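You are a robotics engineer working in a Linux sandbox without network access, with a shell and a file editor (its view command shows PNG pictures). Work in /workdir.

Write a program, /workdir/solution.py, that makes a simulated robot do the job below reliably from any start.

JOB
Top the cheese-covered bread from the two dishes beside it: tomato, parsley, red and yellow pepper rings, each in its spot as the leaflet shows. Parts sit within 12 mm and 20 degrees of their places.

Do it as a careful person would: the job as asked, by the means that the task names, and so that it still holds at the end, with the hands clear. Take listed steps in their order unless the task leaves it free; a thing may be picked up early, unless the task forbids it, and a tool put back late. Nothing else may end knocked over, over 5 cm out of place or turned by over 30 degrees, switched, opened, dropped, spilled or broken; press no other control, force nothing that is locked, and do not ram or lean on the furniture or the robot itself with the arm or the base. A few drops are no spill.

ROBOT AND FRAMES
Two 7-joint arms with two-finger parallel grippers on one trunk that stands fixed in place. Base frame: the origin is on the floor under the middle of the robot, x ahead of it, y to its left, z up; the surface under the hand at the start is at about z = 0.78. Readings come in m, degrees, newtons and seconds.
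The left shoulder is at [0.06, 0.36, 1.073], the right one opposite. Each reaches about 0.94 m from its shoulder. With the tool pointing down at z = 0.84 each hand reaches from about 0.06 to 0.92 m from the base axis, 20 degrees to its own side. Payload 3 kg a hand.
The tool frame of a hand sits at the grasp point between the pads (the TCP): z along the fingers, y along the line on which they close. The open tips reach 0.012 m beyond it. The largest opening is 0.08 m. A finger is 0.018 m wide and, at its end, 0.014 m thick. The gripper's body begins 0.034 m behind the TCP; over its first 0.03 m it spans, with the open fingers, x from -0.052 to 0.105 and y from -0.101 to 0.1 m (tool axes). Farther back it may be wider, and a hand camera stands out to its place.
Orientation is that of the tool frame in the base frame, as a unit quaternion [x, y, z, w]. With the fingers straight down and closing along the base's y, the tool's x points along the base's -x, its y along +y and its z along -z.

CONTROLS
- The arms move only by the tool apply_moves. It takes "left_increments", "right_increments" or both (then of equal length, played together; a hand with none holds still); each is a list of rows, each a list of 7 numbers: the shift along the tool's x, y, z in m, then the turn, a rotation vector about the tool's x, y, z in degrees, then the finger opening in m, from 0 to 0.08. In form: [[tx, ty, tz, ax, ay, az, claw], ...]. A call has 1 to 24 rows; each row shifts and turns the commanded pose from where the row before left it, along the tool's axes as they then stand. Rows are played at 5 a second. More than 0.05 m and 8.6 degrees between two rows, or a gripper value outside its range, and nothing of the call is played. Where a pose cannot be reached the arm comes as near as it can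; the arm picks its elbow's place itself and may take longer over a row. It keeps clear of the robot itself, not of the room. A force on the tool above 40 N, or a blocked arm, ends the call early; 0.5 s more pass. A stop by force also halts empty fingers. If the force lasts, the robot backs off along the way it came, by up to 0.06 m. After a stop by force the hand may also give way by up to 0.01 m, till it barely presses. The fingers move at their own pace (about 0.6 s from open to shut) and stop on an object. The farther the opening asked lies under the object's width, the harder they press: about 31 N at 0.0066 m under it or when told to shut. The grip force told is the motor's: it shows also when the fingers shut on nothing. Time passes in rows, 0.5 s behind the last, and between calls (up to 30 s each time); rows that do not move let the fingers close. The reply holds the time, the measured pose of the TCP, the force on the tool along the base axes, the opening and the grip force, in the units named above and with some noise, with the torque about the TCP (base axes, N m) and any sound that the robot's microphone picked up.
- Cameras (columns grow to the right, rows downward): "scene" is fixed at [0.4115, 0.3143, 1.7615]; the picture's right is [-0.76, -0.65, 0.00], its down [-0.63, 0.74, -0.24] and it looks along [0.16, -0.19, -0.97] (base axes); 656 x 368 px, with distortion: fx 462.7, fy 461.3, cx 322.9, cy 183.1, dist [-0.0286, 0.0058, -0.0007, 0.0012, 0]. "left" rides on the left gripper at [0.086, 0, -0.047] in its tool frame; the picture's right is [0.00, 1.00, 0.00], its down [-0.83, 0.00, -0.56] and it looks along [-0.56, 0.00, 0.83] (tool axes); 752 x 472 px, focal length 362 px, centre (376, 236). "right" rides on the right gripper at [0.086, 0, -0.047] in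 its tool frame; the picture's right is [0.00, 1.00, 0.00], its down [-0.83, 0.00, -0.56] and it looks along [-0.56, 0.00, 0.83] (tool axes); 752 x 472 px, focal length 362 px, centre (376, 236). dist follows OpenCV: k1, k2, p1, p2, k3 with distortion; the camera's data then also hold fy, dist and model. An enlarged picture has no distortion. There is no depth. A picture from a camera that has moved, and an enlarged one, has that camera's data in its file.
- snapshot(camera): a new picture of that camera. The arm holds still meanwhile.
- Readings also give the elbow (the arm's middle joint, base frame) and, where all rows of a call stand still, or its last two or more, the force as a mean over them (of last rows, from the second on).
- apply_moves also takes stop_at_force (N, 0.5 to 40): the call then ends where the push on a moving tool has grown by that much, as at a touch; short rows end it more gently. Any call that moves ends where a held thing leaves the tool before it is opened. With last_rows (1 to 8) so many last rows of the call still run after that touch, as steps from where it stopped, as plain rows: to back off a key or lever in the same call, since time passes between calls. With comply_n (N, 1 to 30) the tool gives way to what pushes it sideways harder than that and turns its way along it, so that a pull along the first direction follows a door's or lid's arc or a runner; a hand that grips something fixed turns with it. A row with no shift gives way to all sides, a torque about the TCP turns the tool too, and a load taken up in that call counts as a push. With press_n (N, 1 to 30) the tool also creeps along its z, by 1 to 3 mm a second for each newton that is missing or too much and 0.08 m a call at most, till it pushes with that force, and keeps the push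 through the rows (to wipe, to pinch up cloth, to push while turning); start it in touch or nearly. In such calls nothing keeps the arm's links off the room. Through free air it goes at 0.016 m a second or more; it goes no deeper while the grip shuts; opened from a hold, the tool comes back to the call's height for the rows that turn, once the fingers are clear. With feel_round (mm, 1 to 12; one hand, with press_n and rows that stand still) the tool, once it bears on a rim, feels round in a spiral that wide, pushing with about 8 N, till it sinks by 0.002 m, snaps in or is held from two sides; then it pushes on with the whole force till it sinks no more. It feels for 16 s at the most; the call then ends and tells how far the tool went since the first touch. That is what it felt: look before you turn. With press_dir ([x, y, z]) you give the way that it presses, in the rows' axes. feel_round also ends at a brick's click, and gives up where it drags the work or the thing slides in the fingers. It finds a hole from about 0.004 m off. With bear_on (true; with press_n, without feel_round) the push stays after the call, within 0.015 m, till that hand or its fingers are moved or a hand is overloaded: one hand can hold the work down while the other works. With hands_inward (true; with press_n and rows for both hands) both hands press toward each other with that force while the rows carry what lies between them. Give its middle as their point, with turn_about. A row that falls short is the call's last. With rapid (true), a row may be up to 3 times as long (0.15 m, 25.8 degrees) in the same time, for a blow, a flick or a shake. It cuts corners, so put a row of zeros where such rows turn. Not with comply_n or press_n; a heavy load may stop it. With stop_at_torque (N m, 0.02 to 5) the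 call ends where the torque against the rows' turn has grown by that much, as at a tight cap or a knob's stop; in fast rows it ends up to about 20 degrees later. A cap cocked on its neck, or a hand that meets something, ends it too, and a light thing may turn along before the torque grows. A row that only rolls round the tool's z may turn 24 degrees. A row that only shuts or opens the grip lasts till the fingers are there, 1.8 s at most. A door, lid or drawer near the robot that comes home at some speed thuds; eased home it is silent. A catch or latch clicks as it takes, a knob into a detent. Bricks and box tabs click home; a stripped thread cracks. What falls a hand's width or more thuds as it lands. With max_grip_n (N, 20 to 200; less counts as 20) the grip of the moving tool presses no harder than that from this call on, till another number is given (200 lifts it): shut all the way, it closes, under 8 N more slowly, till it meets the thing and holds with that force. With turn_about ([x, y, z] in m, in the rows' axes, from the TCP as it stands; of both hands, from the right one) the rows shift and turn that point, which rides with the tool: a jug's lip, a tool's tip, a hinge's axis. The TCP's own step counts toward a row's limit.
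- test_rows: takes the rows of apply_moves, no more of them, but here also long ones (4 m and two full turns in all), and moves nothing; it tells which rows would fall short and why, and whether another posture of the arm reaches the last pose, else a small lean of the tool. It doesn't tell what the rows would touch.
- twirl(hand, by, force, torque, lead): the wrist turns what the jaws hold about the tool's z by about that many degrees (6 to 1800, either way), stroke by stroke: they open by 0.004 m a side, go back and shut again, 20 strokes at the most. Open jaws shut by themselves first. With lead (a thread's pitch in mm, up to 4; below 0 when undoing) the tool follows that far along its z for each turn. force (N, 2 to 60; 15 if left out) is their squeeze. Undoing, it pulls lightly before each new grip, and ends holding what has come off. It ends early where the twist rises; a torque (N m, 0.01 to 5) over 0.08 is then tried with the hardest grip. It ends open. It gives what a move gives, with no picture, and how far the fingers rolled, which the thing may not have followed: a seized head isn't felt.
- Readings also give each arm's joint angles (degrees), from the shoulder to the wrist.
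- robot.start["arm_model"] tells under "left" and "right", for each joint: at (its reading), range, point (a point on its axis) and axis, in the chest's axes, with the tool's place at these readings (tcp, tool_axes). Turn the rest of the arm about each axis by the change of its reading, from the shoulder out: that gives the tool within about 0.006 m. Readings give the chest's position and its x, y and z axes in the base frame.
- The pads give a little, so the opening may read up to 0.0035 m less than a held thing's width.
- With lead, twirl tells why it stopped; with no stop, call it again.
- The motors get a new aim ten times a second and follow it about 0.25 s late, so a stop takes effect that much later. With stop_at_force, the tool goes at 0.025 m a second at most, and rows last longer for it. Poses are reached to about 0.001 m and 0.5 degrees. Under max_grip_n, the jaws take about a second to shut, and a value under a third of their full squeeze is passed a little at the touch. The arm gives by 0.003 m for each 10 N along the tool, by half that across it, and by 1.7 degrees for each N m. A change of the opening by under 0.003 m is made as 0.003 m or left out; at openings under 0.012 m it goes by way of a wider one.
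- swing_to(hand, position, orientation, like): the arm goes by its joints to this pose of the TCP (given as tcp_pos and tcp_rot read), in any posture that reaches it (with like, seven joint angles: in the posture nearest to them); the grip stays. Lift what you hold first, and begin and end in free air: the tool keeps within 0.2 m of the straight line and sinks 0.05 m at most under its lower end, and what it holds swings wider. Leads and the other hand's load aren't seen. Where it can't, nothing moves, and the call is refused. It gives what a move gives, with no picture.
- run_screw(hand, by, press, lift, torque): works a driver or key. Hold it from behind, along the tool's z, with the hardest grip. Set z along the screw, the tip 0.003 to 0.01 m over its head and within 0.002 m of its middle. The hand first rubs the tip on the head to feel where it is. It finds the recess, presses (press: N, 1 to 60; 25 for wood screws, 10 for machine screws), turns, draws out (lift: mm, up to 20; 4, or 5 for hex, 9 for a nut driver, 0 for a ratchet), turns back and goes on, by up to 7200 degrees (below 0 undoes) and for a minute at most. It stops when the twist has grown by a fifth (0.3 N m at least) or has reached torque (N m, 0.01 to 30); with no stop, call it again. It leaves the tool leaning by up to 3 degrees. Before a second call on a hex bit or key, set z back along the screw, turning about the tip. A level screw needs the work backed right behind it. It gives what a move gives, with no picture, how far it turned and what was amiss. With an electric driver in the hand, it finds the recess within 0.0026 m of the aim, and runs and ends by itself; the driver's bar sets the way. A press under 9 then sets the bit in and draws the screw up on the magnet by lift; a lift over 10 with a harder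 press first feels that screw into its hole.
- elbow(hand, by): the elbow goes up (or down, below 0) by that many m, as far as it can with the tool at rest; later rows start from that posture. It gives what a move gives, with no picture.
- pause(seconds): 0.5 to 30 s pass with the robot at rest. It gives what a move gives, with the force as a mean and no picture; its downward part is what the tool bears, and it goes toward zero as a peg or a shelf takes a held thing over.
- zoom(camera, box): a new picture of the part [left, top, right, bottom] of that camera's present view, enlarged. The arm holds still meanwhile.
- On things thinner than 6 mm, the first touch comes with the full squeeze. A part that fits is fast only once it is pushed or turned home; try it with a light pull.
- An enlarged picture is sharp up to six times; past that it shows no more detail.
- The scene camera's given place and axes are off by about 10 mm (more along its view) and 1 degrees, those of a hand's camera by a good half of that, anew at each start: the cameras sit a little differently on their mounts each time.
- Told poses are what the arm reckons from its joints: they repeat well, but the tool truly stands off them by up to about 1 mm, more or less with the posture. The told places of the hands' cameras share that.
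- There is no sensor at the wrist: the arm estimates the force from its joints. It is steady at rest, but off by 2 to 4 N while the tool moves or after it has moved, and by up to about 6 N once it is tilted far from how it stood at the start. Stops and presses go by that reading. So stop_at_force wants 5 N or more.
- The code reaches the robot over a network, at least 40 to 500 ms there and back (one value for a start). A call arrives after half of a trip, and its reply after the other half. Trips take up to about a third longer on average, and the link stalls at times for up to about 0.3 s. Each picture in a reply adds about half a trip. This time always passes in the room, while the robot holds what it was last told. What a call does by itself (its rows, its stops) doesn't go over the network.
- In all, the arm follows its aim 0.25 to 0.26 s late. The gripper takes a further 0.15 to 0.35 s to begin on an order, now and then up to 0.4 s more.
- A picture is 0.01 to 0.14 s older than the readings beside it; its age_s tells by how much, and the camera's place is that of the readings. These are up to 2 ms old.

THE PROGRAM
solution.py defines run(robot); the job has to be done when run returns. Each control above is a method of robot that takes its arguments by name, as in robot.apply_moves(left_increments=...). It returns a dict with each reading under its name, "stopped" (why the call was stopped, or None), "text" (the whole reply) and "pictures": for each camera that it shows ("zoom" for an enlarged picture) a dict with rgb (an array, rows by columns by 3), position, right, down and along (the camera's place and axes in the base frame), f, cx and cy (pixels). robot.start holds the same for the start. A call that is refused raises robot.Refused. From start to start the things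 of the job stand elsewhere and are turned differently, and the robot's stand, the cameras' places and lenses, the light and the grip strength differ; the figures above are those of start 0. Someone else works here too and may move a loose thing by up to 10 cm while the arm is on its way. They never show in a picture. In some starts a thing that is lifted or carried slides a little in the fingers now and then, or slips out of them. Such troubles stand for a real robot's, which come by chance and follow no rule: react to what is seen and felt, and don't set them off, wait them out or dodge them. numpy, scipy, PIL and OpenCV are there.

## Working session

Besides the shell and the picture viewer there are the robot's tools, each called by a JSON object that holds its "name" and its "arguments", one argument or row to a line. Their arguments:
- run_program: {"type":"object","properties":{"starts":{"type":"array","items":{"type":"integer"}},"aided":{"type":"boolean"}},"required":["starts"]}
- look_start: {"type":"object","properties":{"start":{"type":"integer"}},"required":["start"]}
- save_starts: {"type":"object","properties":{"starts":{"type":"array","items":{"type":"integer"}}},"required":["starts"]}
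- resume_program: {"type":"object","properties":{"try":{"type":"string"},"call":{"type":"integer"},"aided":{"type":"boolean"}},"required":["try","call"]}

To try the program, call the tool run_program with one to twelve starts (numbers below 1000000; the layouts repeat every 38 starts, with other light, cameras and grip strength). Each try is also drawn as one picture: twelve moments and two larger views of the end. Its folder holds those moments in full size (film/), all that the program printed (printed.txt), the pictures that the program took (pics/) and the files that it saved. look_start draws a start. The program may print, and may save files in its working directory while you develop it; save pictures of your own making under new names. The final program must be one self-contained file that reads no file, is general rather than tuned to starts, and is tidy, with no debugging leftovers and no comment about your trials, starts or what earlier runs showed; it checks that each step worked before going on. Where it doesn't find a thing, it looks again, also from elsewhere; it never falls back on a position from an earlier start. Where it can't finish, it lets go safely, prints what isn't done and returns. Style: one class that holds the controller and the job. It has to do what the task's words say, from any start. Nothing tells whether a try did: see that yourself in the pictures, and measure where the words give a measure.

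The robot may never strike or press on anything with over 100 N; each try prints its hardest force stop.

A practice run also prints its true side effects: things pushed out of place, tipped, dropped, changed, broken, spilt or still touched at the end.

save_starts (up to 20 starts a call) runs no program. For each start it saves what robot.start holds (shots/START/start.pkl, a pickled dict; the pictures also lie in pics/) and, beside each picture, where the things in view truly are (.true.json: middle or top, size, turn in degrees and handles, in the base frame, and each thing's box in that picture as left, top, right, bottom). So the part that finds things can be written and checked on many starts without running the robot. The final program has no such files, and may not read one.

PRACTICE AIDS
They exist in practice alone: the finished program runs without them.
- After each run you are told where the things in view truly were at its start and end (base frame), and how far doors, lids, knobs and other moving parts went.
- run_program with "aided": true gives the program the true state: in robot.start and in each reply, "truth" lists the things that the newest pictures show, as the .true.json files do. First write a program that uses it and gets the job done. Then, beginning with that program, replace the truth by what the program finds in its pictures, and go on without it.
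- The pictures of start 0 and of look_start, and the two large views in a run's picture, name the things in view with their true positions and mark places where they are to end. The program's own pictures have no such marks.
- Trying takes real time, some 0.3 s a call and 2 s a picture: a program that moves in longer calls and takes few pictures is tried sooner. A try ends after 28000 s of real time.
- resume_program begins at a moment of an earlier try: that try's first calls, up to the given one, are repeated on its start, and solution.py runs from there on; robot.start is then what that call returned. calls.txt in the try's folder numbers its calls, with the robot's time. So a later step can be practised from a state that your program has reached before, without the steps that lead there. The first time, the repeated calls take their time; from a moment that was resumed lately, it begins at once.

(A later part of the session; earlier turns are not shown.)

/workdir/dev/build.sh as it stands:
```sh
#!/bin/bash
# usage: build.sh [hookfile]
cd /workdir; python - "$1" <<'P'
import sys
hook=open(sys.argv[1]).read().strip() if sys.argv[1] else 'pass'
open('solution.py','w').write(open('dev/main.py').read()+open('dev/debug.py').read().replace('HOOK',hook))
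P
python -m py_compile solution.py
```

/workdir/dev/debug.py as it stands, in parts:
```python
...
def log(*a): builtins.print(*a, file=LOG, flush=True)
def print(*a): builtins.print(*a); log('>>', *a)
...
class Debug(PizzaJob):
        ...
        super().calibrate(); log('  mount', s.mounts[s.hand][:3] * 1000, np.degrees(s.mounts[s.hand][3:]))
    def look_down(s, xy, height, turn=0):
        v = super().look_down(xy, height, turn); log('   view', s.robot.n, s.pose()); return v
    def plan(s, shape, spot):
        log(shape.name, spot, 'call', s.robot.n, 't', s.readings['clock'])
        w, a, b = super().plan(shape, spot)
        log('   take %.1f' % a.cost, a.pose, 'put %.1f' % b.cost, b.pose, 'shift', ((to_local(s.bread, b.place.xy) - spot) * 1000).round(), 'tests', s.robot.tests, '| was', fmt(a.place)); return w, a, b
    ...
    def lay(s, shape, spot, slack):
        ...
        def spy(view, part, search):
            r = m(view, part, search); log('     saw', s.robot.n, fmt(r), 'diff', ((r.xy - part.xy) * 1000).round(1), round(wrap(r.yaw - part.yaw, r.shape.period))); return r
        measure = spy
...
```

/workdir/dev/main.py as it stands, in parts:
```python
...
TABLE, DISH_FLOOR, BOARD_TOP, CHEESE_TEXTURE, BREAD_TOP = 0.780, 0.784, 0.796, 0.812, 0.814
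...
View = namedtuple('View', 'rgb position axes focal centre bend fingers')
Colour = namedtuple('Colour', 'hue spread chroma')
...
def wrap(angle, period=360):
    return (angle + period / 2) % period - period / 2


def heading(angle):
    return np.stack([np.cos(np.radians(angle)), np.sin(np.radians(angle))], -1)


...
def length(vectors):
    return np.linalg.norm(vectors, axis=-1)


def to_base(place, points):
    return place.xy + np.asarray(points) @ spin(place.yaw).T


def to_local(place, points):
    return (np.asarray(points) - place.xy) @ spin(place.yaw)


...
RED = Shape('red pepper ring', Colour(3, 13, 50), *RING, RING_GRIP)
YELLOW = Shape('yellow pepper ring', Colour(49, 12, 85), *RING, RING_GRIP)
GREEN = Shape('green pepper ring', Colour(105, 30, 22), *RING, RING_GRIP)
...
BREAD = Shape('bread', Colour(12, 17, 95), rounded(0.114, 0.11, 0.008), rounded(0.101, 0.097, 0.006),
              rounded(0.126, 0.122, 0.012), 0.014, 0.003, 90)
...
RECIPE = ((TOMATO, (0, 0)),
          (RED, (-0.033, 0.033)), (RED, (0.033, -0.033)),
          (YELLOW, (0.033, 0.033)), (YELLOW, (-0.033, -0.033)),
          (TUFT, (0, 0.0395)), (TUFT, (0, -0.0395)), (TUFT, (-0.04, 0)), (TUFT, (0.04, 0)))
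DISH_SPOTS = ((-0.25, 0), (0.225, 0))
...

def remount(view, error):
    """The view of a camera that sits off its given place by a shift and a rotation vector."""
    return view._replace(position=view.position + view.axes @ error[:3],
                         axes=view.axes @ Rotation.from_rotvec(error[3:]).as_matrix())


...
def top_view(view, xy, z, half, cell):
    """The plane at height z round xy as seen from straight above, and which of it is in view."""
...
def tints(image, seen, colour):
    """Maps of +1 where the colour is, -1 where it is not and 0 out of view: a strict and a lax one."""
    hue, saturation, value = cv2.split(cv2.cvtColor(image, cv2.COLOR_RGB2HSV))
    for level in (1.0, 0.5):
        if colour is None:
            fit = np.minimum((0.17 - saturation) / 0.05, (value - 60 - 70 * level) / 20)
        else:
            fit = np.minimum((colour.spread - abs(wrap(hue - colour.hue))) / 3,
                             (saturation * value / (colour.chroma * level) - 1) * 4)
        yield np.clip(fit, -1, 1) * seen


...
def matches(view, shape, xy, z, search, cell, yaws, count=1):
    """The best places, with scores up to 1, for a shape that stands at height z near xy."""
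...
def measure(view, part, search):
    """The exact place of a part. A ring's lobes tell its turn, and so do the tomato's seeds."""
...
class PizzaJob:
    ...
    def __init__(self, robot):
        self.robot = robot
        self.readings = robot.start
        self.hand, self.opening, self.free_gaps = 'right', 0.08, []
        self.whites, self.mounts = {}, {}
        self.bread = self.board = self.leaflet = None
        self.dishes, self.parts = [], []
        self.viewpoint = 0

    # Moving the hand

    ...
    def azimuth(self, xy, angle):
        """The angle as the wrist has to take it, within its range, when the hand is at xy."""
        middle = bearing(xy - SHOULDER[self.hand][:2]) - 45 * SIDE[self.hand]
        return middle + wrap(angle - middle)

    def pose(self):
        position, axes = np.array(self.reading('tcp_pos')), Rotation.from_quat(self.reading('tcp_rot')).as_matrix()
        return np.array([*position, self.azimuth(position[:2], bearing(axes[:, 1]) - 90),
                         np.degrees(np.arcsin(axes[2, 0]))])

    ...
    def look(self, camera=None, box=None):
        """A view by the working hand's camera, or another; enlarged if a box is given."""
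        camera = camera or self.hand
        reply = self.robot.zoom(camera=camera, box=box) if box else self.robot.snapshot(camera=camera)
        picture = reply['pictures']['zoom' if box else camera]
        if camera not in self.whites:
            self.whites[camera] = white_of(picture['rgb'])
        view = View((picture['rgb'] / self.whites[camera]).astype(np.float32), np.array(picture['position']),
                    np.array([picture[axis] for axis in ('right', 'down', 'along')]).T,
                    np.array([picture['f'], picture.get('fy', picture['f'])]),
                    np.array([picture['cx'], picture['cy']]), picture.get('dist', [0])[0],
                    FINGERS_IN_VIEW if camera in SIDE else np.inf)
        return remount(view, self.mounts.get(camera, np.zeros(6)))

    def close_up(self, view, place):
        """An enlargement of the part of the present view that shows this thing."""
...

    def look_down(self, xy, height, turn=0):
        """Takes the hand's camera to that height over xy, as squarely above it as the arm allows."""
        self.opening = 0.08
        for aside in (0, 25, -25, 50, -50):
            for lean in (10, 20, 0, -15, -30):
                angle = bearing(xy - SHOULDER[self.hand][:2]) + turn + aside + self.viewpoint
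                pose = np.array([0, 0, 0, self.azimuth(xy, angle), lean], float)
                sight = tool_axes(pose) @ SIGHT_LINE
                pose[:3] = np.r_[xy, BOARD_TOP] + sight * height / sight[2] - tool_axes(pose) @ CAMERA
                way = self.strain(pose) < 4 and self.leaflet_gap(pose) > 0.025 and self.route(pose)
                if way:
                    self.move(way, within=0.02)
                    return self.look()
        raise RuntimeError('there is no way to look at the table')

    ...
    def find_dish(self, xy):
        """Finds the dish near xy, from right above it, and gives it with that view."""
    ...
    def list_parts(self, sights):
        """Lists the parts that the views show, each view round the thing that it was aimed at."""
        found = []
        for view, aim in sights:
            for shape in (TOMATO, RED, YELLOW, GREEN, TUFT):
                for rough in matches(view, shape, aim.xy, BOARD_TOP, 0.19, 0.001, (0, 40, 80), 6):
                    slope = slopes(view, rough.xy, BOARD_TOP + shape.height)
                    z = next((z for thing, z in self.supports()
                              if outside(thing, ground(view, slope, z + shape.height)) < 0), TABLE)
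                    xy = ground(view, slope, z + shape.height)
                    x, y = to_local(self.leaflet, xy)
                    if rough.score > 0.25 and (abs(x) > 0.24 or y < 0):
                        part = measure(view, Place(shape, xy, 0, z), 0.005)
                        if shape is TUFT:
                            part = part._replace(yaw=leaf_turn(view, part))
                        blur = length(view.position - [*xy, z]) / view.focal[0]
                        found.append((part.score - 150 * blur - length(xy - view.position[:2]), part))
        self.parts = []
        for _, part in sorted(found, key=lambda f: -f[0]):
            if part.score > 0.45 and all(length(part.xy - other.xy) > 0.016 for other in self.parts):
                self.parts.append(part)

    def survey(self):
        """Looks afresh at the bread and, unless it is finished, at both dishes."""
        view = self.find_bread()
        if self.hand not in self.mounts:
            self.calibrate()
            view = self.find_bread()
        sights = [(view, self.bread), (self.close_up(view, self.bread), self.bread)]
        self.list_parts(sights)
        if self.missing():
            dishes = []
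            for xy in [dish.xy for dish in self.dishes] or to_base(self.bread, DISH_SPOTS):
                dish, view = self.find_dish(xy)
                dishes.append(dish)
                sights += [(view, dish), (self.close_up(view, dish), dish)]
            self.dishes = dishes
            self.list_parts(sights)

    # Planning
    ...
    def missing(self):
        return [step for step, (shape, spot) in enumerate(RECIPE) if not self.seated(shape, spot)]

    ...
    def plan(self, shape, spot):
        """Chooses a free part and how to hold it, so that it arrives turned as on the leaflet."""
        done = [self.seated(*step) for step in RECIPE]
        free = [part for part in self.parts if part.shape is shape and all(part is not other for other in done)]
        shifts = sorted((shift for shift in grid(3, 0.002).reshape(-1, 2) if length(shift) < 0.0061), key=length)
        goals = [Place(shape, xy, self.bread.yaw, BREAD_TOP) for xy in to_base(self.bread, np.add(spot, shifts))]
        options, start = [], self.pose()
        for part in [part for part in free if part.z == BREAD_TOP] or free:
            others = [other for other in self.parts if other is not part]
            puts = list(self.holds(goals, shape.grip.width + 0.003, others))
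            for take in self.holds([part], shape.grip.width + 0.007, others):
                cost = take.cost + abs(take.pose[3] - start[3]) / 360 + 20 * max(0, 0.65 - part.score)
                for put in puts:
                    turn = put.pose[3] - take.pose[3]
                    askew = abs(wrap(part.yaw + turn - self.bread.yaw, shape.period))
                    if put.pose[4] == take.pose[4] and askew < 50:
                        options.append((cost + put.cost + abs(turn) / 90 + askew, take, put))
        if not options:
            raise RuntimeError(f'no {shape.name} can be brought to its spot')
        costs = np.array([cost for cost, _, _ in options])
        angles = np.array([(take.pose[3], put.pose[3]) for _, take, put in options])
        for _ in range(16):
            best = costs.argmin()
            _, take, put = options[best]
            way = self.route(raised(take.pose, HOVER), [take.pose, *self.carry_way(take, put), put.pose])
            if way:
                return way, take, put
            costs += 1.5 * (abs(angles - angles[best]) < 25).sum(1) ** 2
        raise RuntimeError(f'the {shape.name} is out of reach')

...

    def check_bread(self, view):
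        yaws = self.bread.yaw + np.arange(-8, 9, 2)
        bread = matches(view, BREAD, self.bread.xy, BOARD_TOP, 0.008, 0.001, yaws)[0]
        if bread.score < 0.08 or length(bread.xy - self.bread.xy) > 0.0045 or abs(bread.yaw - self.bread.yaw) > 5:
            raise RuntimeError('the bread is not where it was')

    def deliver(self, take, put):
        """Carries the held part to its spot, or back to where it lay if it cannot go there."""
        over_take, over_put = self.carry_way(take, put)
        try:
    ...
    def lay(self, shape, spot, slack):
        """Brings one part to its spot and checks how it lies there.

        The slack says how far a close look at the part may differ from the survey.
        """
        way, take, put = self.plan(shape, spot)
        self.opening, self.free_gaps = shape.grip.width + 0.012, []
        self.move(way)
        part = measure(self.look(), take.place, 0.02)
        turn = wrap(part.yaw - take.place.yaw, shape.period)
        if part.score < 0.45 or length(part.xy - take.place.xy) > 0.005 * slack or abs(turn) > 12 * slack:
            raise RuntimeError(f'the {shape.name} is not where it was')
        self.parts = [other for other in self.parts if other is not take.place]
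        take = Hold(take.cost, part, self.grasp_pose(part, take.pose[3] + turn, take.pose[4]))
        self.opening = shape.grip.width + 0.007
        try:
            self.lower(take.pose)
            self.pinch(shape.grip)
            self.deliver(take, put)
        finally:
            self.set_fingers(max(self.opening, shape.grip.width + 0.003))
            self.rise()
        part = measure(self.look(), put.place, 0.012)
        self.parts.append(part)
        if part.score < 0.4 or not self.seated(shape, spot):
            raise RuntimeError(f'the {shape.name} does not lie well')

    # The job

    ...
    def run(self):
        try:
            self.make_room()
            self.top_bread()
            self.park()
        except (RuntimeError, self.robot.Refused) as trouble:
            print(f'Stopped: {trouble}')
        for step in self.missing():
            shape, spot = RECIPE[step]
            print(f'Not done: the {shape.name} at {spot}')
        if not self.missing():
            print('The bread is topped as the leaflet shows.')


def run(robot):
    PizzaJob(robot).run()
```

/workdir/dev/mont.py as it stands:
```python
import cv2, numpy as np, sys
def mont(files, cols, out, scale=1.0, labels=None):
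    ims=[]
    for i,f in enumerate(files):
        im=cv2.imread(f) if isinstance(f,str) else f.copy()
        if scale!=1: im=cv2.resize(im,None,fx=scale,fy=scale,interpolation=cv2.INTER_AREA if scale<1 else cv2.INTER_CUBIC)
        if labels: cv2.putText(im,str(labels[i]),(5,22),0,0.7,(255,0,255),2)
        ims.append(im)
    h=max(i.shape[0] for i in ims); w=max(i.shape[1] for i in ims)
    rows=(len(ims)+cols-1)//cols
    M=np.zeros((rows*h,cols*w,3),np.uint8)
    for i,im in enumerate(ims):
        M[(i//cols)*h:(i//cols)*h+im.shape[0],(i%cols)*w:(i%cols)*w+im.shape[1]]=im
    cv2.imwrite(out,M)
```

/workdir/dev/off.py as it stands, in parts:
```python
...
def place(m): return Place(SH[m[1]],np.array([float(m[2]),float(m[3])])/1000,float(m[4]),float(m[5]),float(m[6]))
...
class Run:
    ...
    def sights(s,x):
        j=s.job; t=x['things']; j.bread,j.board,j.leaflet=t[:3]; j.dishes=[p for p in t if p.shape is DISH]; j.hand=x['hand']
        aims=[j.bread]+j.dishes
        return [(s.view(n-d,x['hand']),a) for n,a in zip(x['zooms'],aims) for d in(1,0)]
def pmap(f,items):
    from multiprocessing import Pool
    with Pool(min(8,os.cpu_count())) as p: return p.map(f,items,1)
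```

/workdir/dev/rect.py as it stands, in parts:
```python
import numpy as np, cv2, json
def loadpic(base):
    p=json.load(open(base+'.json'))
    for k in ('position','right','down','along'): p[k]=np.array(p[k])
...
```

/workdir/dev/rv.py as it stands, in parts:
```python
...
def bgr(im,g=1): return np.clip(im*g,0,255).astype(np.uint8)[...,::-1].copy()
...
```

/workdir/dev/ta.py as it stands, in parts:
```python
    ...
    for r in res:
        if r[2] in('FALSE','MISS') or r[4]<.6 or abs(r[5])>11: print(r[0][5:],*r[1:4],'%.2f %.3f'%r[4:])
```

```bash
cd /workdir; python - <<'E'
s=open('dev/main.py').read()
def rep(a,b):
    global s
    assert s.count(a)==1,(s.count(a),a)
    s=s.replace(a,b)
rep("""        view = View((picture['rgb'] / self.whites[camera]).astype(np.float32), np.array(picture['position']),
""","""        view = View(balanced(picture['rgb'], self.whites[camera]), np.array(picture['position']),
""")
rep("""def remount(view, error):""",'''def balanced(rgb, white):
    """The picture without its colour cast. What is overexposed stays white."""
    return np.minimum(rgb / white, 255 / white.max()).astype(np.float32)


def remount(view, error):''')
rep("Colour(49, 12, 85)","Colour(52, 15, 85)")
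open('dev/main.py','w').write(s)
t=open('dev/ta.py').read()
t=t.replace("or abs(r[5])>11:","or abs(r[5])>11 and r[2]!='carry' and not('022' in r[0] and 'tuft' in r[3]):")
open('dev/ta.py','w').write(t)
E
time python dev/ta.py runs/022_* runs/023_*
```

```text
dish  green pepper ring    94 [0.79 0.81 0.85] yaw [0. 0. 0. 0. 0.]
dish  parsley tuft         114 [0.83 0.84 0.86] yaw [0. 0. 0. 0. 0.]
dish  red pepper ring      40 [0.85 0.85 0.86] yaw [0. 0. 0. 0. 0.]
dish  tomato slice         20 [0.82 0.84 0.85] yaw [0. 0. 0. 0. 0.]
dish  yellow pepper ring   48 [0.8  0.82 0.85] yaw [0. 0. 0. 0. 0.]
bread parsley tuft         118 [0.71 0.8  0.83] yaw [-121. -113.   -1.   78.  114.]
bread red pepper ring      76 [0.59 0.69 0.79] yaw [-4. -2.  2.  6.  8.]
bread tomato slice         35 [0.82 0.83 0.86] yaw [-2. -2.  0.  5.  5.]
bread yellow pepper ring   66 [0.45 0.57 0.8 ] yaw [-6. -4. -0.  4.  8.]
hover parsley tuft         86 [0.8  0.8  0.84] yaw [0. 0. 0. 0. 0.]
hover red pepper ring      40 [0.79 0.84 0.86] yaw [0. 0. 0. 0. 0.]
hover tomato slice         20 [0.84 0.84 0.86] yaw [0. 0. 0. 0. 0.]
hover yellow pepper ring   45 [0.76 0.82 0.84] yaw [0. 0. 0. 0. 0.]
carry parsley tuft         86 [0.69 0.73 0.78] yaw [0. 0. 0. 0. 0.]
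carry red pepper ring      40 [0.6  0.61 0.78] yaw [-12. -10.   2.   6.  16.]
carry tomato slice         20 [0.66 0.71 0.8 ] yaw [-6. -6. -3. -0.  1.]
carry yellow pepper ring   45 [0.67 0.71 0.8 ] yaw [-12.  -6.  -4.   7.   8.]
post  parsley tuft         80 [0.78 0.78 0.8 ] yaw [0. 0. 0. 0. 0.]
post  red pepper ring      40 [0.75 0.78 0.84] yaw [-6. -4.  2.  4.  4.]
post  tomato slice         20 [0.83 0.84 0.86] yaw [-2. -2. -0.  4.  4.]
post  yellow pepper ring   41 [0.72 0.73 0.85] yaw [-6. -6. -2.  2.  8.]
022_start1 6 FALSE tomato slice 0.46 0.780
022_start12 7 FALSE tomato slice 0.47 0.780
022_start19 167 bread yellow pepper ring 0.56 0.000
022_start6 7 FALSE tomato slice 0.46 0.780
022_start6 198 FALSE tomato slice 0.46 0.780
022_start6 198 FALSE tomato slice 0.47 0.780
023_start11 6 FALSE tomato slice 0.46 0.780
023_start14 6 FALSE tomato slice 0.46 0.780
023_start14 134 bread red pepper ring 0.59 4.000
023_start14 164 MISS tomato slice 0.00 0.000
023_start14 192 bread yellow pepper ring 0.54 -4.000
023_start14 192 MISS tomato slice 0.00 0.000
023_start14 295 bread yellow pepper ring 0.50 0.000
023_start14 295 MISS tomato slice 0.00 0.000
023_start14 309 FALSE tomato slice 0.46 0.780
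023_start14 309 MISS yellow pepper ring 0.00 0.000
023_start14 352 bread yellow pepper ring 0.45 4.000
023_start14 352 FALSE tomato slice 0.46 0.780
023_start14 367 MISS yellow pepper ring 0.00 0.000
023_start15 6 FALSE tomato slice 0.46 0.780
023_start15 133 FALSE tomato slice 0.46 0.780
023_start16 163 bread yellow pepper ring 0.59 0.000
023_start17 6 FALSE tomato slice 0.48 0.780
023_start7 71 carry red pepper ring 0.60 16.000
real	1m2.672s
user	2m1.413s
sys	0m0.821s
```

```bash
cd /workdir; cat > dev/tb.py <<'E'
from off import *
ims=[];lab=[]
for run,n in (('022_start19',167),('023_start14',134),('023_start14',295),('023_start14',309),('023_start14',352),('023_start14',367),('023_start16',163),('023_start14',192)):
    R=Run('runs/'+run); x=[x for x in R.surveys if x['n']==n][0]; v,b=R.sights(x)[1]
    im,seen=top_view(v,b.xy,.823,150,.0005)
    ims.append(bgr(im)); lab.append(run[4:]+' %d'%n)
    t=list(tints(im,seen,YELLOW.colour)); ims.append(bgr(np.dstack([t[0],t[0],t[1]])*127+127)); lab.append('')
mont(ims,4,'dev/a.png',1,lab)
E
python dev/tb.py
```

```text
(no output)
```

View /workdir/dev/a.png

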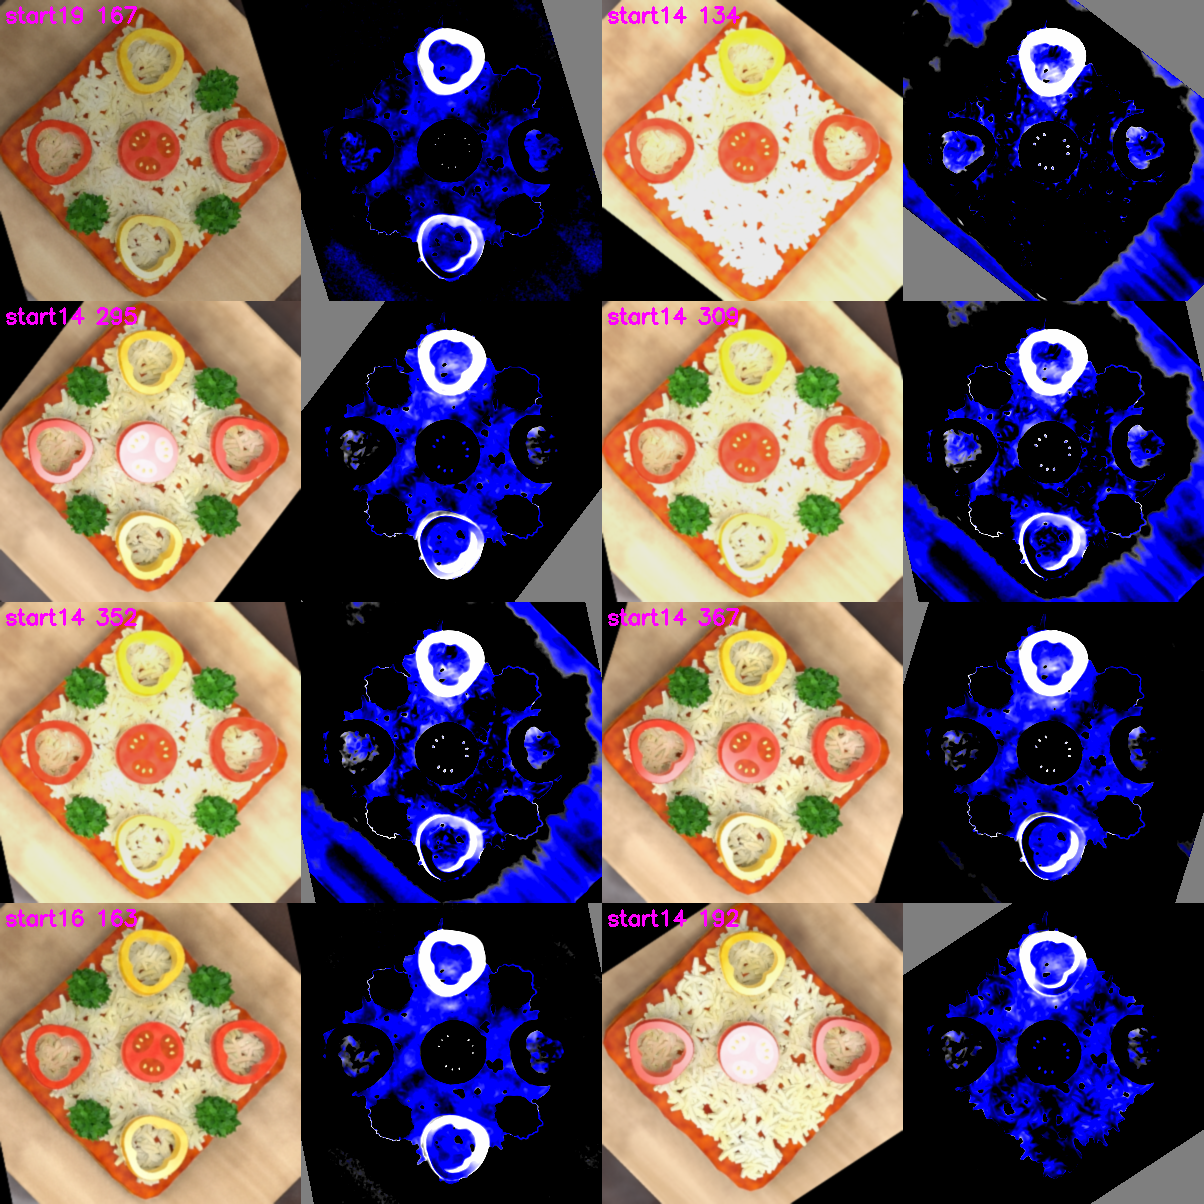

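```bash
cd /workdir; python - <<'E'
s=open('dev/main.py').read()
def rep(a,b):
    global s
    assert s.count(a)==1,(s.count(a),a)
    s=s.replace(a,b)
rep("""a strict and a lax one.\"\"\"""","""from strict to lax.\"\"\"""")
rep("for level in (1.0, 0.5):","for level in (1.0, 0.7, 0.5):")
rep("""    def look_down(self, xy, height, turn=0):
        \"\"\"Takes the hand's camera to that height over xy, as squarely above it as the arm allows.\"\"\"
""","""    def look_down(self, xy, height, turn=0, slant=0):
        \"\"\"Takes the hand's camera to that height over xy, as far as the arm allows without a slant.\"\"\"
""")
rep("self.azimuth(xy, angle), lean], float)","self.azimuth(xy, angle), max(lean - slant, -30)], float)")
rep("if part.score > 0.45 and all(length(part.xy - other.xy) > 0.016","if part.score > 0.53 and all(length(part.xy - other.xy) > 0.016")
rep('''    def survey(self):
        """Looks afresh at the bread and, unless it is finished, at both dishes."""
''','''    def all_in_sight(self):
        clear = Counter(part.shape.name for part in self.parts if part.score > 0.65)
        return not Counter(shape.name for shape, _ in RECIPE) - clear

    def survey(self):
        """Looks afresh at the bread and, unless it is finished, at both dishes.

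        While parts are unaccounted for, as when one reflects a lamp, it looks from other sides too.
        """
''')
rep('''        if self.missing():
            dishes = []
            for xy in [dish.xy for dish in self.dishes] or to_base(self.bread, DISH_SPOTS):
                dish, view = self.find_dish(xy)
                dishes.append(dish)
                sights += [(view, dish), (self.close_up(view, dish), dish)]
            self.dishes = dishes
            self.list_parts(sights)
''','''        if not self.missing():
            return
        dishes = []
        for xy in [dish.xy for dish in self.dishes] or to_base(self.bread, DISH_SPOTS):
            dish, view = self.find_dish(xy)
            dishes.append(dish)
            sights += [(view, dish), (self.close_up(view, dish), dish)]
        self.dishes = dishes
        self.list_parts(sights)
        for turn in (-60, 60):
            for thing in (self.bread, *self.dishes):
                if not self.all_in_sight():
                    view = self.look_down(thing.xy, 0.22, turn, slant=20)
                    sights += [(view, thing), (self.close_up(view, thing), thing)]
                    self.list_parts(sights)
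''')
rep('''    def check_bread(self, view):
        yaws = self.bread.yaw + np.arange(-8, 9, 2)
        bread = matches(view, BREAD, self.bread.xy, BOARD_TOP, 0.008, 0.001, yaws)[0]
        if bread.score < 0.08 or length(bread.xy - self.bread.xy) > 0.0045 or abs(bread.yaw - self.bread.yaw) > 5:
            raise RuntimeError('the bread is not where it was')
''','''    def check_bread(self, view):
        """Makes sure that the bread has stayed: its rim or one of its toppings shows in place."""
        rim = matches(view, BREAD, self.bread.xy, BOARD_TOP, 0.008, 0.001, self.bread.yaw + np.arange(-12, 13, 2))[0]
        marks = [(part, measure(view, part, 0.008), 0.6) for part in self.parts if part.z == BREAD_TOP]
        if not any(seen.score > least and length(seen.xy - was.xy) < 0.0045
                   and abs(wrap(seen.yaw - was.yaw, was.shape.period)) < 9
                   for was, seen, least in [(self.bread, rim, 0.1)] + marks):
            raise RuntimeError('the bread is not where it was')
''')
rep("""        self.viewpoint = 0

""","""        self.viewpoint, self.failed_azimuths = 0, []

""")
rep("""+ 20 * max(0, 0.65 - part.score)
""","""+ 20 * max(0, 0.65 - part.score)
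                cost += 2 * sum(abs(take.pose[3] - failed) < 20 for failed in self.failed_azimuths)
""")
rep("""        way, take, put = self.plan(shape, spot)
""","""        way, take, put = self.plan(shape, spot)
        self.failed_azimuths.append(take.pose[3])
""")
rep("""            raise RuntimeError(f'the {shape.name} does not lie well')
""","""            raise RuntimeError(f'the {shape.name} does not lie well')
        self.failed_azimuths.clear()
""")
open('dev/main.py','w').write(s)
d=open('dev/debug.py').read()
d=d.replace("def look_down(s, xy, height, turn=0):\n        v = super().look_down(xy, height, turn)","def look_down(s, *a, **k):\n        v = super().look_down(*a, **k)")
d=d.replace("r = m(view, part, search); log('     saw'","r = m(view, part, search); search != 0.008 and log('     saw'")
open('dev/debug.py','w').write(d)
E
cat > dev/tc.py <<'E'
from off import *
def one(run):
    R=Run(run); j=R.job; out=[]; rng=np.random.default_rng(1)
    for s in R.saws:
        if s['kind']!='carry': continue
        v=R.view(s['n'],s['hand']); b=s['bread']
        def ok(d,a):
            nb=b._replace(xy=b.xy+d,yaw=b.yaw+a); j.bread=nb
            j.parts=[p._replace(xy=to_base(nb,to_local(b,p.xy)),yaw=p.yaw+a) for p in s['laid']]
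            try: j.check_bread(v); return True
            except RuntimeError: return False
        good=ok(np.zeros(2),0)
        if not good: print('false alarm',run,s['n'])
        out.append((good,ok(heading(rng.uniform(0,360))*rng.uniform(.007,.1),rng.normal(0,5)),ok(heading(rng.uniform(0,360))*rng.uniform(.007,.02),0)))
    return out
if __name__=='__main__': print(np.mean(sum(pmap(one,sys.argv[1:]),[]),0))
E
python dev/tc.py runs/022_* runs/023_*; python dev/ta.py runs/022_* runs/023_* | grep -v "^dish\|^hover\|^carry"
```

```text
[1.        0.        0.0104712]
bread parsley tuft         118 [0.71 0.8  0.83] yaw [-121. -113.   -1.   78.  114.]
bread red pepper ring      76 [0.59 0.69 0.79] yaw [-4. -2.  2.  6.  8.]
bread tomato slice         35 [0.82 0.83 0.86] yaw [-2. -2.  0.  5.  5.]
bread yellow pepper ring   64 [0.54 0.63 0.8 ] yaw [-6. -4. -1.  2.  8.]
post  parsley tuft         80 [0.78 0.78 0.8 ] yaw [0. 0. 0. 0. 0.]
post  red pepper ring      40 [0.75 0.78 0.84] yaw [-6. -4.  2.  4.  4.]
post  tomato slice         20 [0.83 0.84 0.86] yaw [-2. -2. -0.  4.  4.]
post  yellow pepper ring   41 [0.72 0.73 0.85] yaw [-6. -6. -2.  2.  8.]
022_start19 167 bread yellow pepper ring 0.59 0.000
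023_start14 134 bread red pepper ring 0.59 4.000
023_start14 164 MISS tomato slice 0.00 0.000
023_start14 192 bread yellow pepper ring 0.54 -4.000
023_start14 192 MISS tomato slice 0.00 0.000
023_start14 295 MISS tomato slice 0.00 0.000
023_start14 295 MISS yellow pepper ring 0.00 0.000
023_start14 309 MISS yellow pepper ring 0.00 0.000
023_start14 352 MISS yellow pepper ring 0.00 0.000
023_start14 367 MISS yellow pepper ring 0.00 0.000
023_start16 163 bread yellow pepper ring 0.59 0.000
```

```bash
cd /workdir; dev/build.sh
```

```text
(no output)
```

{"name": "run_program", "arguments": {
  "starts": [14,15,18,20,21,22,25,39,41,47]
}}

```text
start 14: the program ran to its end; ended at 272 s after 184 calls; force stops 0; side effects: none; picture: runs/024_start14/film.png
truly, at the start (base frame, m): red pepper ring middle [0.781, 0.255, 0.788], turned -139.0 degrees; red pepper ring middle [0.783, 0.171, 0.788], turned 108.0 degrees; yellow pepper ring middle [0.742, 0.138, 0.788], turned 63.0 degrees; yellow pepper ring middle [0.74, 0.227, 0.788], turned -67.0 degrees; curly parsley tuft middle [0.451, -0.068, 0.791], turned -87.0 degrees; curly parsley tuft middle [0.37, -0.138, 0.791], turned -145.0 degrees; curly parsley tuft middle [0.503, -0.122, 0.791], turned -177.0 degrees; curly parsley tuft middle [0.424, -0.19, 0.791], turned 109.0 degrees; cherry tomato slice middle [0.462, -0.154, 0.788], turned -158.0 degrees; pizza leaflet middle [0.69, -0.243, 0.913], turned -137.0 degrees; green pepper ring middle [0.698, 0.193, 0.788], turned 171.0 degrees; square pepper dish middle [0.762, 0.196, 0.785], turned -142.0 degrees; cheese-covered bread middle [0.585, 0.038, 0.805], turned -135.0 degrees; square garnish dish middle [0.437, -0.13, 0.785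], turned -138.0 degrees; small pizza board middle [0.585, 0.038, 0.788], turned -135.0 degrees; green pepper ring middle [0.825, 0.199, 0.788], turned 120.0 degrees
truly, at the end (base frame, m): red pepper ring middle [0.63, 0.036, 0.818], turned -139.0 degrees; red pepper ring middle [0.537, 0.04, 0.818], turned 103.0 degrees; yellow pepper ring middle [0.586, 0.086, 0.818], turned 103.0 degrees; yellow pepper ring middle [0.582, -0.009, 0.818], turned -136.0 degrees; curly parsley tuft middle [0.617, 0.069, 0.821], turned -135.0 degrees; curly parsley tuft middle [0.554, 0.071, 0.821], turned -136.0 degrees; curly parsley tuft middle [0.615, 0.004, 0.821], turned -136.0 degrees; curly parsley tuft middle [0.551, 0.006, 0.821], turned -146.0 degrees; cherry tomato slice middle [0.583, 0.038, 0.818], turned -138.0 degrees
The bread is topped as the leaflet shows.

start 15: the program ran to its end; ended at 279 s after 170 calls; force stops 0; side effects: none; picture: runs/024_start15/film.png
truly, at the start (base frame, m): red pepper ring middle [0.751, 0.223, 0.788], turned -132.0 degrees; red pepper ring middle [0.763, 0.139, 0.788], turned 115.0 degrees; yellow pepper ring middle [0.727, 0.102, 0.788], turned 70.0 degrees; yellow pepper ring middle [0.714, 0.189, 0.788], turned -60.0 degrees; curly parsley tuft middle [0.392, -0.107, 0.791], turned -90.0 degrees; curly parsley tuft middle [0.307, -0.172, 0.791], turned -148.0 degrees; curly parsley tuft middle [0.441, -0.164, 0.791], turned -180.0 degrees; curly parsley tuft middle [0.358, -0.228, 0.791], turned 106.0 degrees; cherry tomato slice middle [0.398, -0.193, 0.788], turned -161.0 degrees; pizza leaflet middle [0.645, -0.256, 0.913], turned -136.0 degrees; green pepper ring middle [0.676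, 0.151, 0.788], turned 178.0 degrees; cheese-covered bread middle [0.549, 0.002, 0.805], turned -135.0 degrees; square pepper dish middle [0.74, 0.161, 0.785], turned -135.0 degrees; small pizza board middle [0.549, 0.002, 0.788], turned -135.0 degrees; square garnish dish middle [0.374, -0.168, 0.785], turned -141.0 degrees; green pepper ring middle [0.801, 0.172, 0.788], turned 127.0 degrees
truly, at the end (base frame, m): red pepper ring middle [0.501, 0.002, 0.818], turned -136.0 degrees; red pepper ring middle [0.595, 0.004, 0.818], turned 107.0 degrees; yellow pepper ring middle [0.551, 0.051, 0.818], turned 103.0 degrees; yellow pepper ring middle [0.548, -0.044, 0.818], turned -136.0 degrees; curly parsley tuft middle [0.581, 0.035, 0.821], turned -136.0 degrees; curly parsley tuft middle [0.519, 0.037, 0.821], turned -136.0 degrees; curly parsley tuft middle [0.581, -0.028, 0.821], turned -132.0 degrees; curly parsley tuft middle [0.517, -0.031, 0.821], turned -135.0 degrees; cherry tomato slice middle [0.549, 0.003, 0.818], turned -138.0 degrees
The bread is topped as the leaflet shows.

start 18: the program ran to its end; ended at 291 s after 201 calls; force stops 0; side effects: none; picture: runs/024_start18/film.png
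truly, at the start (base frame, m): red pepper ring middle [0.79, 0.236, 0.788], turned -127.0 degrees; red pepper ring middle [0.809, 0.154, 0.788], turned 120.0 degrees; yellow pepper ring middle [0.776, 0.114, 0.788], turned 75.0 degrees; yellow pepper ring middle [0.756, 0.2, 0.788], turned -56.0 degrees; curly parsley tuft middle [0.469, -0.078, 0.791], turned -83.0 degrees; curly parsley tuft middle [0.391, -0.154, 0.791], turned -142.0 degrees; curly parsley tuft middle [0.524, -0.13, 0.791], turned -173.0 degrees; curly parsley tuft middle [0.448, -0.203, 0.791], turned 112.0 degrees; cherry tomato slice middle [0.484, -0.164, 0.788], turned -155.0 degrees; pizza leaflet middle [0.704, -0.258, 0.913], turned -131.0 degrees; square garnish dish middle [0.458, -0.142, 0.785], turned -135.0 degrees; cheese-covered bread middle [0.62, 0.002, 0.805], turned -135.0 degrees; green pepper ring middle [0.721, 0.158, 0.788], turned -177.0 degrees; small pizza board middle [0.62, 0.002, 0.788], turned -135.0 degrees; square pepper dish middle [0.783, 0.174, 0.785], turned -130.0 degrees
truly, at the end (base frame, m): red pepper ring middle [0.666, 0.001, 0.818], turned -134.0 degrees; red pepper ring middle [0.573, 0.003, 0.818], turned 104.0 degrees; yellow pepper ring middle [0.62, 0.05, 0.818], turned 103.0 degrees; yellow pepper ring middle [0.62, -0.046, 0.818], turned -19.0 degrees; curly parsley tuft middle [0.652, 0.035, 0.821], turned -136.0 degrees; curly parsley tuft middle [0.586, 0.035, 0.821], turned -135.0 degrees; curly parsley tuft middle [0.652, -0.03, 0.821], turned -135.0 degrees; curly parsley tuft middle [0.588, -0.03, 0.821], turned -134.0 degrees; cherry tomato slice middle [0.621, 0.001, 0.818], turned -137.0 degrees
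The bread is topped as the leaflet shows.

start 20: the program ran to its end; ended at 255 s after 177 calls; force stops 0; side effects: none; picture: runs/024_start20/film.png
truly, at the start (base frame, m): red pepper ring middle [0.785, 0.198, 0.788], turned -124.0 degrees; red pepper ring middle [0.809, 0.117, 0.788], turned 123.0 degrees; yellow pepper ring middle [0.778, 0.075, 0.788], turned 78.0 degrees; yellow pepper ring middle [0.753, 0.16, 0.788], turned -52.0 degrees; curly parsley tuft middle [0.437, -0.137, 0.791], turned -87.0 degrees; curly parsley tuft middle [0.355, -0.207, 0.791], turned -145.0 degrees; curly parsley tuft middle [0.489, -0.191, 0.791], turned -177.0 degrees; curly parsley tuft middle [0.409, -0.26, 0.791], turned 109.0 degrees; cherry tomato slice middle [0.447, -0.223, 0.788], turned -158.0 degrees; pizza leaflet middle [0.708, -0.299, 0.913], turned -136.0 degrees; square garnish dish middle [0.422, -0.2, 0.785], turned -138.0 degrees; green pepper ring middle [0.721, 0.116, 0.788], turned -174.0 degrees; cheese-covered bread middle [0.585, -0.033, 0.805], turned -135.0 degrees; small pizza board middle [0.585, -0.033, 0.788], turned -135.0 degrees; square pepper dish middle [0.782, 0.136, 0.785], turned -127.0 degrees; green pepper ring middle [0.842, 0.155, 0.788], turned 135.0 degrees
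truly, at the end (base frame, m): red pepper ring middle [0.631, -0.035, 0.818], turned -134.0 degrees; red pepper ring middle [0.538, -0.032, 0.818], turned 104.0 degrees; yellow pepper ring middle [0.584, 0.015, 0.818], turned 108.0 degrees; yellow pepper ring middle [0.585, -0.08, 0.818], turned -15.0 degrees; curly parsley tuft middle [0.617, 0.0, 0.821], turned -135.0 degrees; curly parsley tuft middle [0.553, 0.0, 0.821], turned -135.0 degrees; curly parsley tuft middle [0.617, -0.065, 0.821], turned -135.0 degrees; curly parsley tuft middle [0.55, -0.065, 0.821], turned -136.0 degrees; cherry tomato slice middle [0.584, -0.033, 0.818], turned -137.0 degrees
The bread is topped as the leaflet shows.

start 21: the program ran to its end; ended at 288 s after 201 calls; force stops 0; side effects: none; picture: runs/024_start21/film.png
truly, at the start (base frame, m): red pepper ring middle [0.748, 0.21, 0.788], turned -125.0 degrees; red pepper ring middle [0.771, 0.129, 0.788], turned 122.0 degrees; yellow pepper ring middle [0.739, 0.087, 0.788], turned 77.0 degrees; yellow pepper ring middle [0.716, 0.173, 0.788], turned -53.0 degrees; curly parsley tuft middle [0.458, -0.156, 0.791], turned -92.0 degrees; curly parsley tuft middle [0.37, -0.218, 0.791], turned -151.0 degrees; curly parsley tuft middle [0.504, -0.215, 0.791], turned 178.0 degrees; curly parsley tuft middle [0.418, -0.275, 0.791], turned 103.0 degrees; cherry tomato slice middle [0.46, -0.243, 0.788], turned -164.0 degrees; pizza leaflet middle [0.672, -0.32, 0.913], turned -134.0 degrees; square garnish dish middle [0.437, -0.217, 0.785], turned -144.0 degrees; green pepper ring middle [0.683, 0.129, 0.788], turned -175.0 degrees; square pepper dish middle [0.745, 0.148, 0.785], turned -128.0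 degrees; cheese-covered bread middle [0.585, -0.033, 0.805], turned -135.0 degrees; green pepper ring middle [0.805, 0.166, 0.788], turned 134.0 degrees; small pizza board middle [0.585, -0.033, 0.788], turned -135.0 degrees
truly, at the end (base frame, m): red pepper ring middle [0.631, -0.035, 0.818], turned -135.0 degrees; red pepper ring middle [0.538, -0.032, 0.818], turned 103.0 degrees; yellow pepper ring middle [0.585, 0.015, 0.818], turned 106.0 degrees; yellow pepper ring middle [0.583, -0.079, 0.818], turned -17.0 degrees; curly parsley tuft middle [0.618, -0.002, 0.821], turned -135.0 degrees; curly parsley tuft middle [0.617, -0.066, 0.821], turned -139.0 degrees; curly parsley tuft middle [0.553, -0.001, 0.821], turned -134.0 degrees; curly parsley tuft middle [0.552, -0.065, 0.821], turned -135.0 degrees; cherry tomato slice middle [0.585, -0.033, 0.818], turned -135.0 degrees
The bread is topped as the leaflet shows.

start 22: the program ran to its end; ended at 245 s after 174 calls; force stops 0; side effects: none; picture: runs/024_start22/film.png
truly, at the start (base frame, m): red pepper ring middle [0.767, 0.172, 0.788], turned -127.0 degrees; red pepper ring middle [0.785, 0.089, 0.788], turned 119.0 degrees; yellow pepper ring middle [0.752, 0.05, 0.788], turned 75.0 degrees; yellow pepper ring middle [0.733, 0.136, 0.788], turned -56.0 degrees; curly parsley tuft middle [0.379, -0.166, 0.791], turned -78.0 degrees; curly parsley tuft middle [0.309, -0.248, 0.791], turned -136.0 degrees; curly parsley tuft middle [0.439, -0.212, 0.791], turned -168.0 degrees; curly parsley tuft middle [0.37, -0.292, 0.791], turned 118.0 degrees; cherry tomato slice middle [0.403, -0.25, 0.788], turned -149.0 degrees; pizza leaflet middle [0.614, -0.316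, 0.913], turned -132.0 degrees; square garnish dish middle [0.374, -0.23, 0.785], turned -129.0 degrees; cheese-covered bread middle [0.549, -0.068, 0.805], turned -135.0 degrees; green pepper ring middle [0.698, 0.094, 0.788], turned -178.0 degrees; small pizza board middle [0.549, -0.068, 0.788], turned -135.0 degrees; square pepper dish middle [0.76, 0.11, 0.785], turned -131.0 degrees
truly, at the end (base frame, m): red pepper ring middle [0.595, -0.07, 0.818], turned -136.0 degrees; red pepper ring middle [0.501, -0.067, 0.818], turned 107.0 degrees; yellow pepper ring middle [0.55, -0.02, 0.818], turned 103.0 degrees; yellow pepper ring middle [0.548, -0.114, 0.818], turned -15.0 degrees; curly parsley tuft middle [0.582, -0.039, 0.821], turned -136.0 degrees; curly parsley tuft middle [0.582, -0.1, 0.821], turned -130.0 degrees; curly parsley tuft middle [0.517, -0.036, 0.821], turned -134.0 degrees; curly parsley tuft middle [0.517, -0.1, 0.821], turned -136.0 degrees; cherry tomato slice middle [0.547, -0.068, 0.818], turned -137.0 degrees
The bread is topped as the leaflet shows.

start 25: the program ran to its end; ended at 315 s after 176 calls; force stops 0; side effects: none; picture: runs/024_start25/film.png
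truly, at the start (base frame, m): red pepper ring middle [0.776, 0.188, 0.788], turned -119.0 degrees; red pepper ring middle [0.807, 0.109, 0.788], turned 128.0 degrees; yellow pepper ring middle [0.78, 0.065, 0.788], turned 83.0 degrees; yellow pepper ring middle [0.748, 0.147, 0.788], turned -47.0 degrees; curly parsley tuft middle [0.448, -0.158, 0.791], turned -93.0 degrees; curly parsley tuft middle [0.359, -0.219, 0.791], turned -151.0 degrees; curly parsley tuft middle [0.494, -0.217, 0.791], turned 177.0 degrees; curly parsley tuft middle [0.407, -0.277, 0.791], turned 103.0 degrees; cherry tomato slice middle [0.449, -0.245, 0.788], turned -164.0 degrees; pizza leaflet middle [0.697, -0.295, 0.913], turned -139.0 degrees; green pepper ring middle [0.719, 0.101, 0.788], turned -169.0 degrees; square garnish dish middle [0.427, -0.219, 0.785], turned -144.0 degrees; square pepper dish middle [0.779, 0.126, 0.785], turned -122.0 degrees; cheese-covered bread middle [0.585, -0.033, 0.805], turned -135.0 degrees; small pizza board middle [0.585, -0.033, 0.788], turned -135.0 degrees; green pepper ring middle [0.837, 0.15, 0.788], turned 140.0 degrees
truly, at the end (base frame, m): red pepper ring middle [0.631, -0.035, 0.818], turned -138.0 degrees; red pepper ring middle [0.539, -0.031, 0.818], turned 100.0 degrees; yellow pepper ring middle [0.586, 0.015, 0.818], turned 104.0 degrees; yellow pepper ring middle [0.587, -0.079, 0.818], turned -15.0 degrees; curly parsley tuft middle [0.618, -0.002, 0.821], turned -136.0 degrees; curly parsley tuft middle [0.553, 0.0, 0.821], turned -135.0 degrees; curly parsley tuft middle [0.617, -0.065, 0.821], turned -135.0 degrees; curly parsley tuft middle [0.552, -0.066, 0.821], turned -136.0 degrees; cherry tomato slice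 middle [0.585, -0.032, 0.818], turned -138.0 degrees
The bread is topped as the leaflet shows.

start 39: the program ran to its end; ended at 238 s after 177 calls; force stops 0; side effects: none; picture: runs/024_start39/film.png
truly, at the start (base frame, m): red pepper ring middle [0.815, 0.188, 0.788], turned -128.0 degrees; red pepper ring middle [0.833, 0.106, 0.788], turned 118.0 degrees; yellow pepper ring middle [0.799, 0.067, 0.788], turned 74.0 degrees; yellow pepper ring middle [0.781, 0.153, 0.788], turned -57.0 degrees; curly parsley tuft middle [0.47, -0.11, 0.791], turned -84.0 degrees; curly parsley tuft middle [0.391, -0.184, 0.791], turned -143.0 degrees; curly parsley tuft middle [0.524, -0.162, 0.791], turned -174.0 degrees; curly parsley tuft middle [0.447, -0.234, 0.791], turned 111.0 degrees; cherry tomato slice middle [0.484, -0.196, 0.788], turned -156.0 degrees; pizza leaflet middle [0.737, -0.263, 0.913], turned -134.0 degrees; square garnish dish middle [0.458, -0.173, 0.785], turned -136.0 degrees; cheese-covered bread middle [0.62, 0.002, 0.805], turned -135.0 degrees; small pizza board middle [0.62, 0.002, 0.788], turned -135.0 degrees; green pepper ring middle [0.745, 0.112, 0.788], turned -179.0 degrees; square pepper dish middle [0.808, 0.127, 0.785], turned -132.0 degrees
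truly, at the end (base frame, m): red pepper ring middle [0.666, 0.001, 0.818], turned -135.0 degrees; red pepper ring middle [0.573, 0.002, 0.818], turned -132.0 degrees; yellow pepper ring middle [0.62, 0.05, 0.818], turned 103.0 degrees; yellow pepper ring middle [0.621, -0.045, 0.818], turned -19.0 degrees; curly parsley tuft middle [0.651, 0.035, 0.821], turned -135.0 degrees; curly parsley tuft middle [0.653, -0.029, 0.821], turned -134.0 degrees; curly parsley tuft middle [0.587, 0.035, 0.821], turned -133.0 degrees; curly parsley tuft middle [0.589, -0.032, 0.821], turned -135.0 degrees; cherry tomato slice middle [0.62, 0.002, 0.818], turned -138.0 degrees
The bread is topped as the leaflet shows.

start 41: the program ran to its end; ended at 272 s after 176 calls; force stops 0; side effects: none; picture: runs/024_start41/film.png
truly, at the start (base frame, m): red pepper ring middle [0.774, 0.072, 0.788], turned -138.0 degrees; red pepper ring middle [0.777, -0.012, 0.788], turned 109.0 degrees; yellow pepper ring middle [0.737, -0.045, 0.788], turned 64.0 degrees; yellow pepper ring middle [0.734, 0.043, 0.788], turned -66.0 degrees; curly parsley tuft middle [0.404, -0.235, 0.791], turned -90.0 degrees; curly parsley tuft middle [0.319, -0.302, 0.791], turned -148.0 degrees; curly parsley tuft middle [0.454, -0.292, 0.791], turned -180.0 degrees; curly parsley tuft middle [0.371, -0.357, 0.791], turned 106.0 degrees; cherry tomato slice middle [0.411, -0.322, 0.788], turned -161.0 degrees; square garnish dish middle [0.387, -0.297, 0.785], turned -141.0 degrees; pizza leaflet middle [0.634, -0.396, 0.913], turned -134.0 degrees; cheese-covered bread middle [0.549, -0.139, 0.805], turned -135.0 degrees; small pizza board middle [0.549, -0.139, 0.788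], turned -135.0 degrees; green pepper ring middle [0.692, 0.008, 0.788], turned 172.0 degrees; square pepper dish middle [0.756, 0.013, 0.785], turned -141.0 degrees
truly, at the end (base frame, m): red pepper ring middle [0.596, -0.141, 0.818], turned -137.0 degrees; red pepper ring middle [0.502, -0.138, 0.818], turned 104.0 degrees; yellow pepper ring middle [0.55, -0.091, 0.818], turned 105.0 degrees; yellow pepper ring middle [0.549, -0.185, 0.818], turned -19.0 degrees; curly parsley tuft middle [0.515, -0.107, 0.821], turned -136.0 degrees; curly parsley tuft middle [0.579, -0.174, 0.821], turned -135.0 degrees; curly parsley tuft middle [0.581, -0.107, 0.821], turned -134.0 degrees; curly parsley tuft middle [0.517, -0.173, 0.821], turned -137.0 degrees; cherry tomato slice middle [0.549, -0.138, 0.818], turned -138.0 degrees
The bread is topped as the leaflet shows.

start 47: the program ran to its end; ended at 269 s after 174 calls; force stops 0; side effects: none; picture: runs/024_start47/film.png
truly, at the start (base frame, m): red pepper ring middle [0.367, 0.615, 0.788], turned -75.0 degrees; red pepper ring middle [0.443, 0.58, 0.788], turned 172.0 degrees; yellow pepper ring middle [0.455, 0.529, 0.788], turned 128.0 degrees; yellow pepper ring middle [0.375, 0.566, 0.788], turned -3.0 degrees; curly parsley tuft middle [0.364, 0.119, 0.791], turned -41.0 degrees; curly parsley tuft middle [0.357, 0.012, 0.791], turned -99.0 degrees; curly parsley tuft middle [0.439, 0.118, 0.791], turned -131.0 degrees; curly parsley tuft middle [0.432, 0.013, 0.791], turned 155.0 degrees; cherry tomato slice middle [0.433, 0.066, 0.788], turned -113.0 degrees; green pepper ring middle [0.387, 0.513, 0.788], turned -125.0 degrees; square pepper dish middle [0.412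, 0.572, 0.785], turned -78.0 degrees; square garnish dish middle [0.399, 0.065, 0.785], turned -92.0 degrees; green pepper ring middle [0.436, 0.63, 0.788], turned -176.0 degrees; pizza leaflet middle [0.622, 0.195, 0.913], turned -92.0 degrees; cheese-covered bread middle [0.387, 0.29, 0.805], turned -90.0 degrees; small pizza board middle [0.387, 0.29, 0.788], turned -90.0 degrees
truly, at the end (base frame, m): red pepper ring middle [0.42, 0.321, 0.818], turned -93.0 degrees; red pepper ring middle [0.352, 0.258, 0.818], turned 150.0 degrees; yellow pepper ring middle [0.354, 0.324, 0.818], turned 150.0 degrees; yellow pepper ring middle [0.42, 0.258, 0.818], turned 27.0 degrees; curly parsley tuft middle [0.341, 0.289, 0.821], turned -90.0 degrees; curly parsley tuft middle [0.432, 0.288, 0.821], turned -90.0 degrees; curly parsley tuft middle [0.389, 0.336, 0.821], turned -90.0 degrees; curly parsley tuft middle [0.388, 0.243, 0.821], turned -90.0 degrees; cherry tomato slice middle [0.387, 0.29, 0.818], turned -94.0 degrees; green pepper ring middle [0.387, 0.513, 0.788], turned -125.0 degrees; square pepper dish middle [0.412, 0.572, 0.785], turned -78.0 degrees; green pepper ring middle [0.436, 0.63, 0.788], turned -176.0 degrees
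The bread is topped as the leaflet shows.
```

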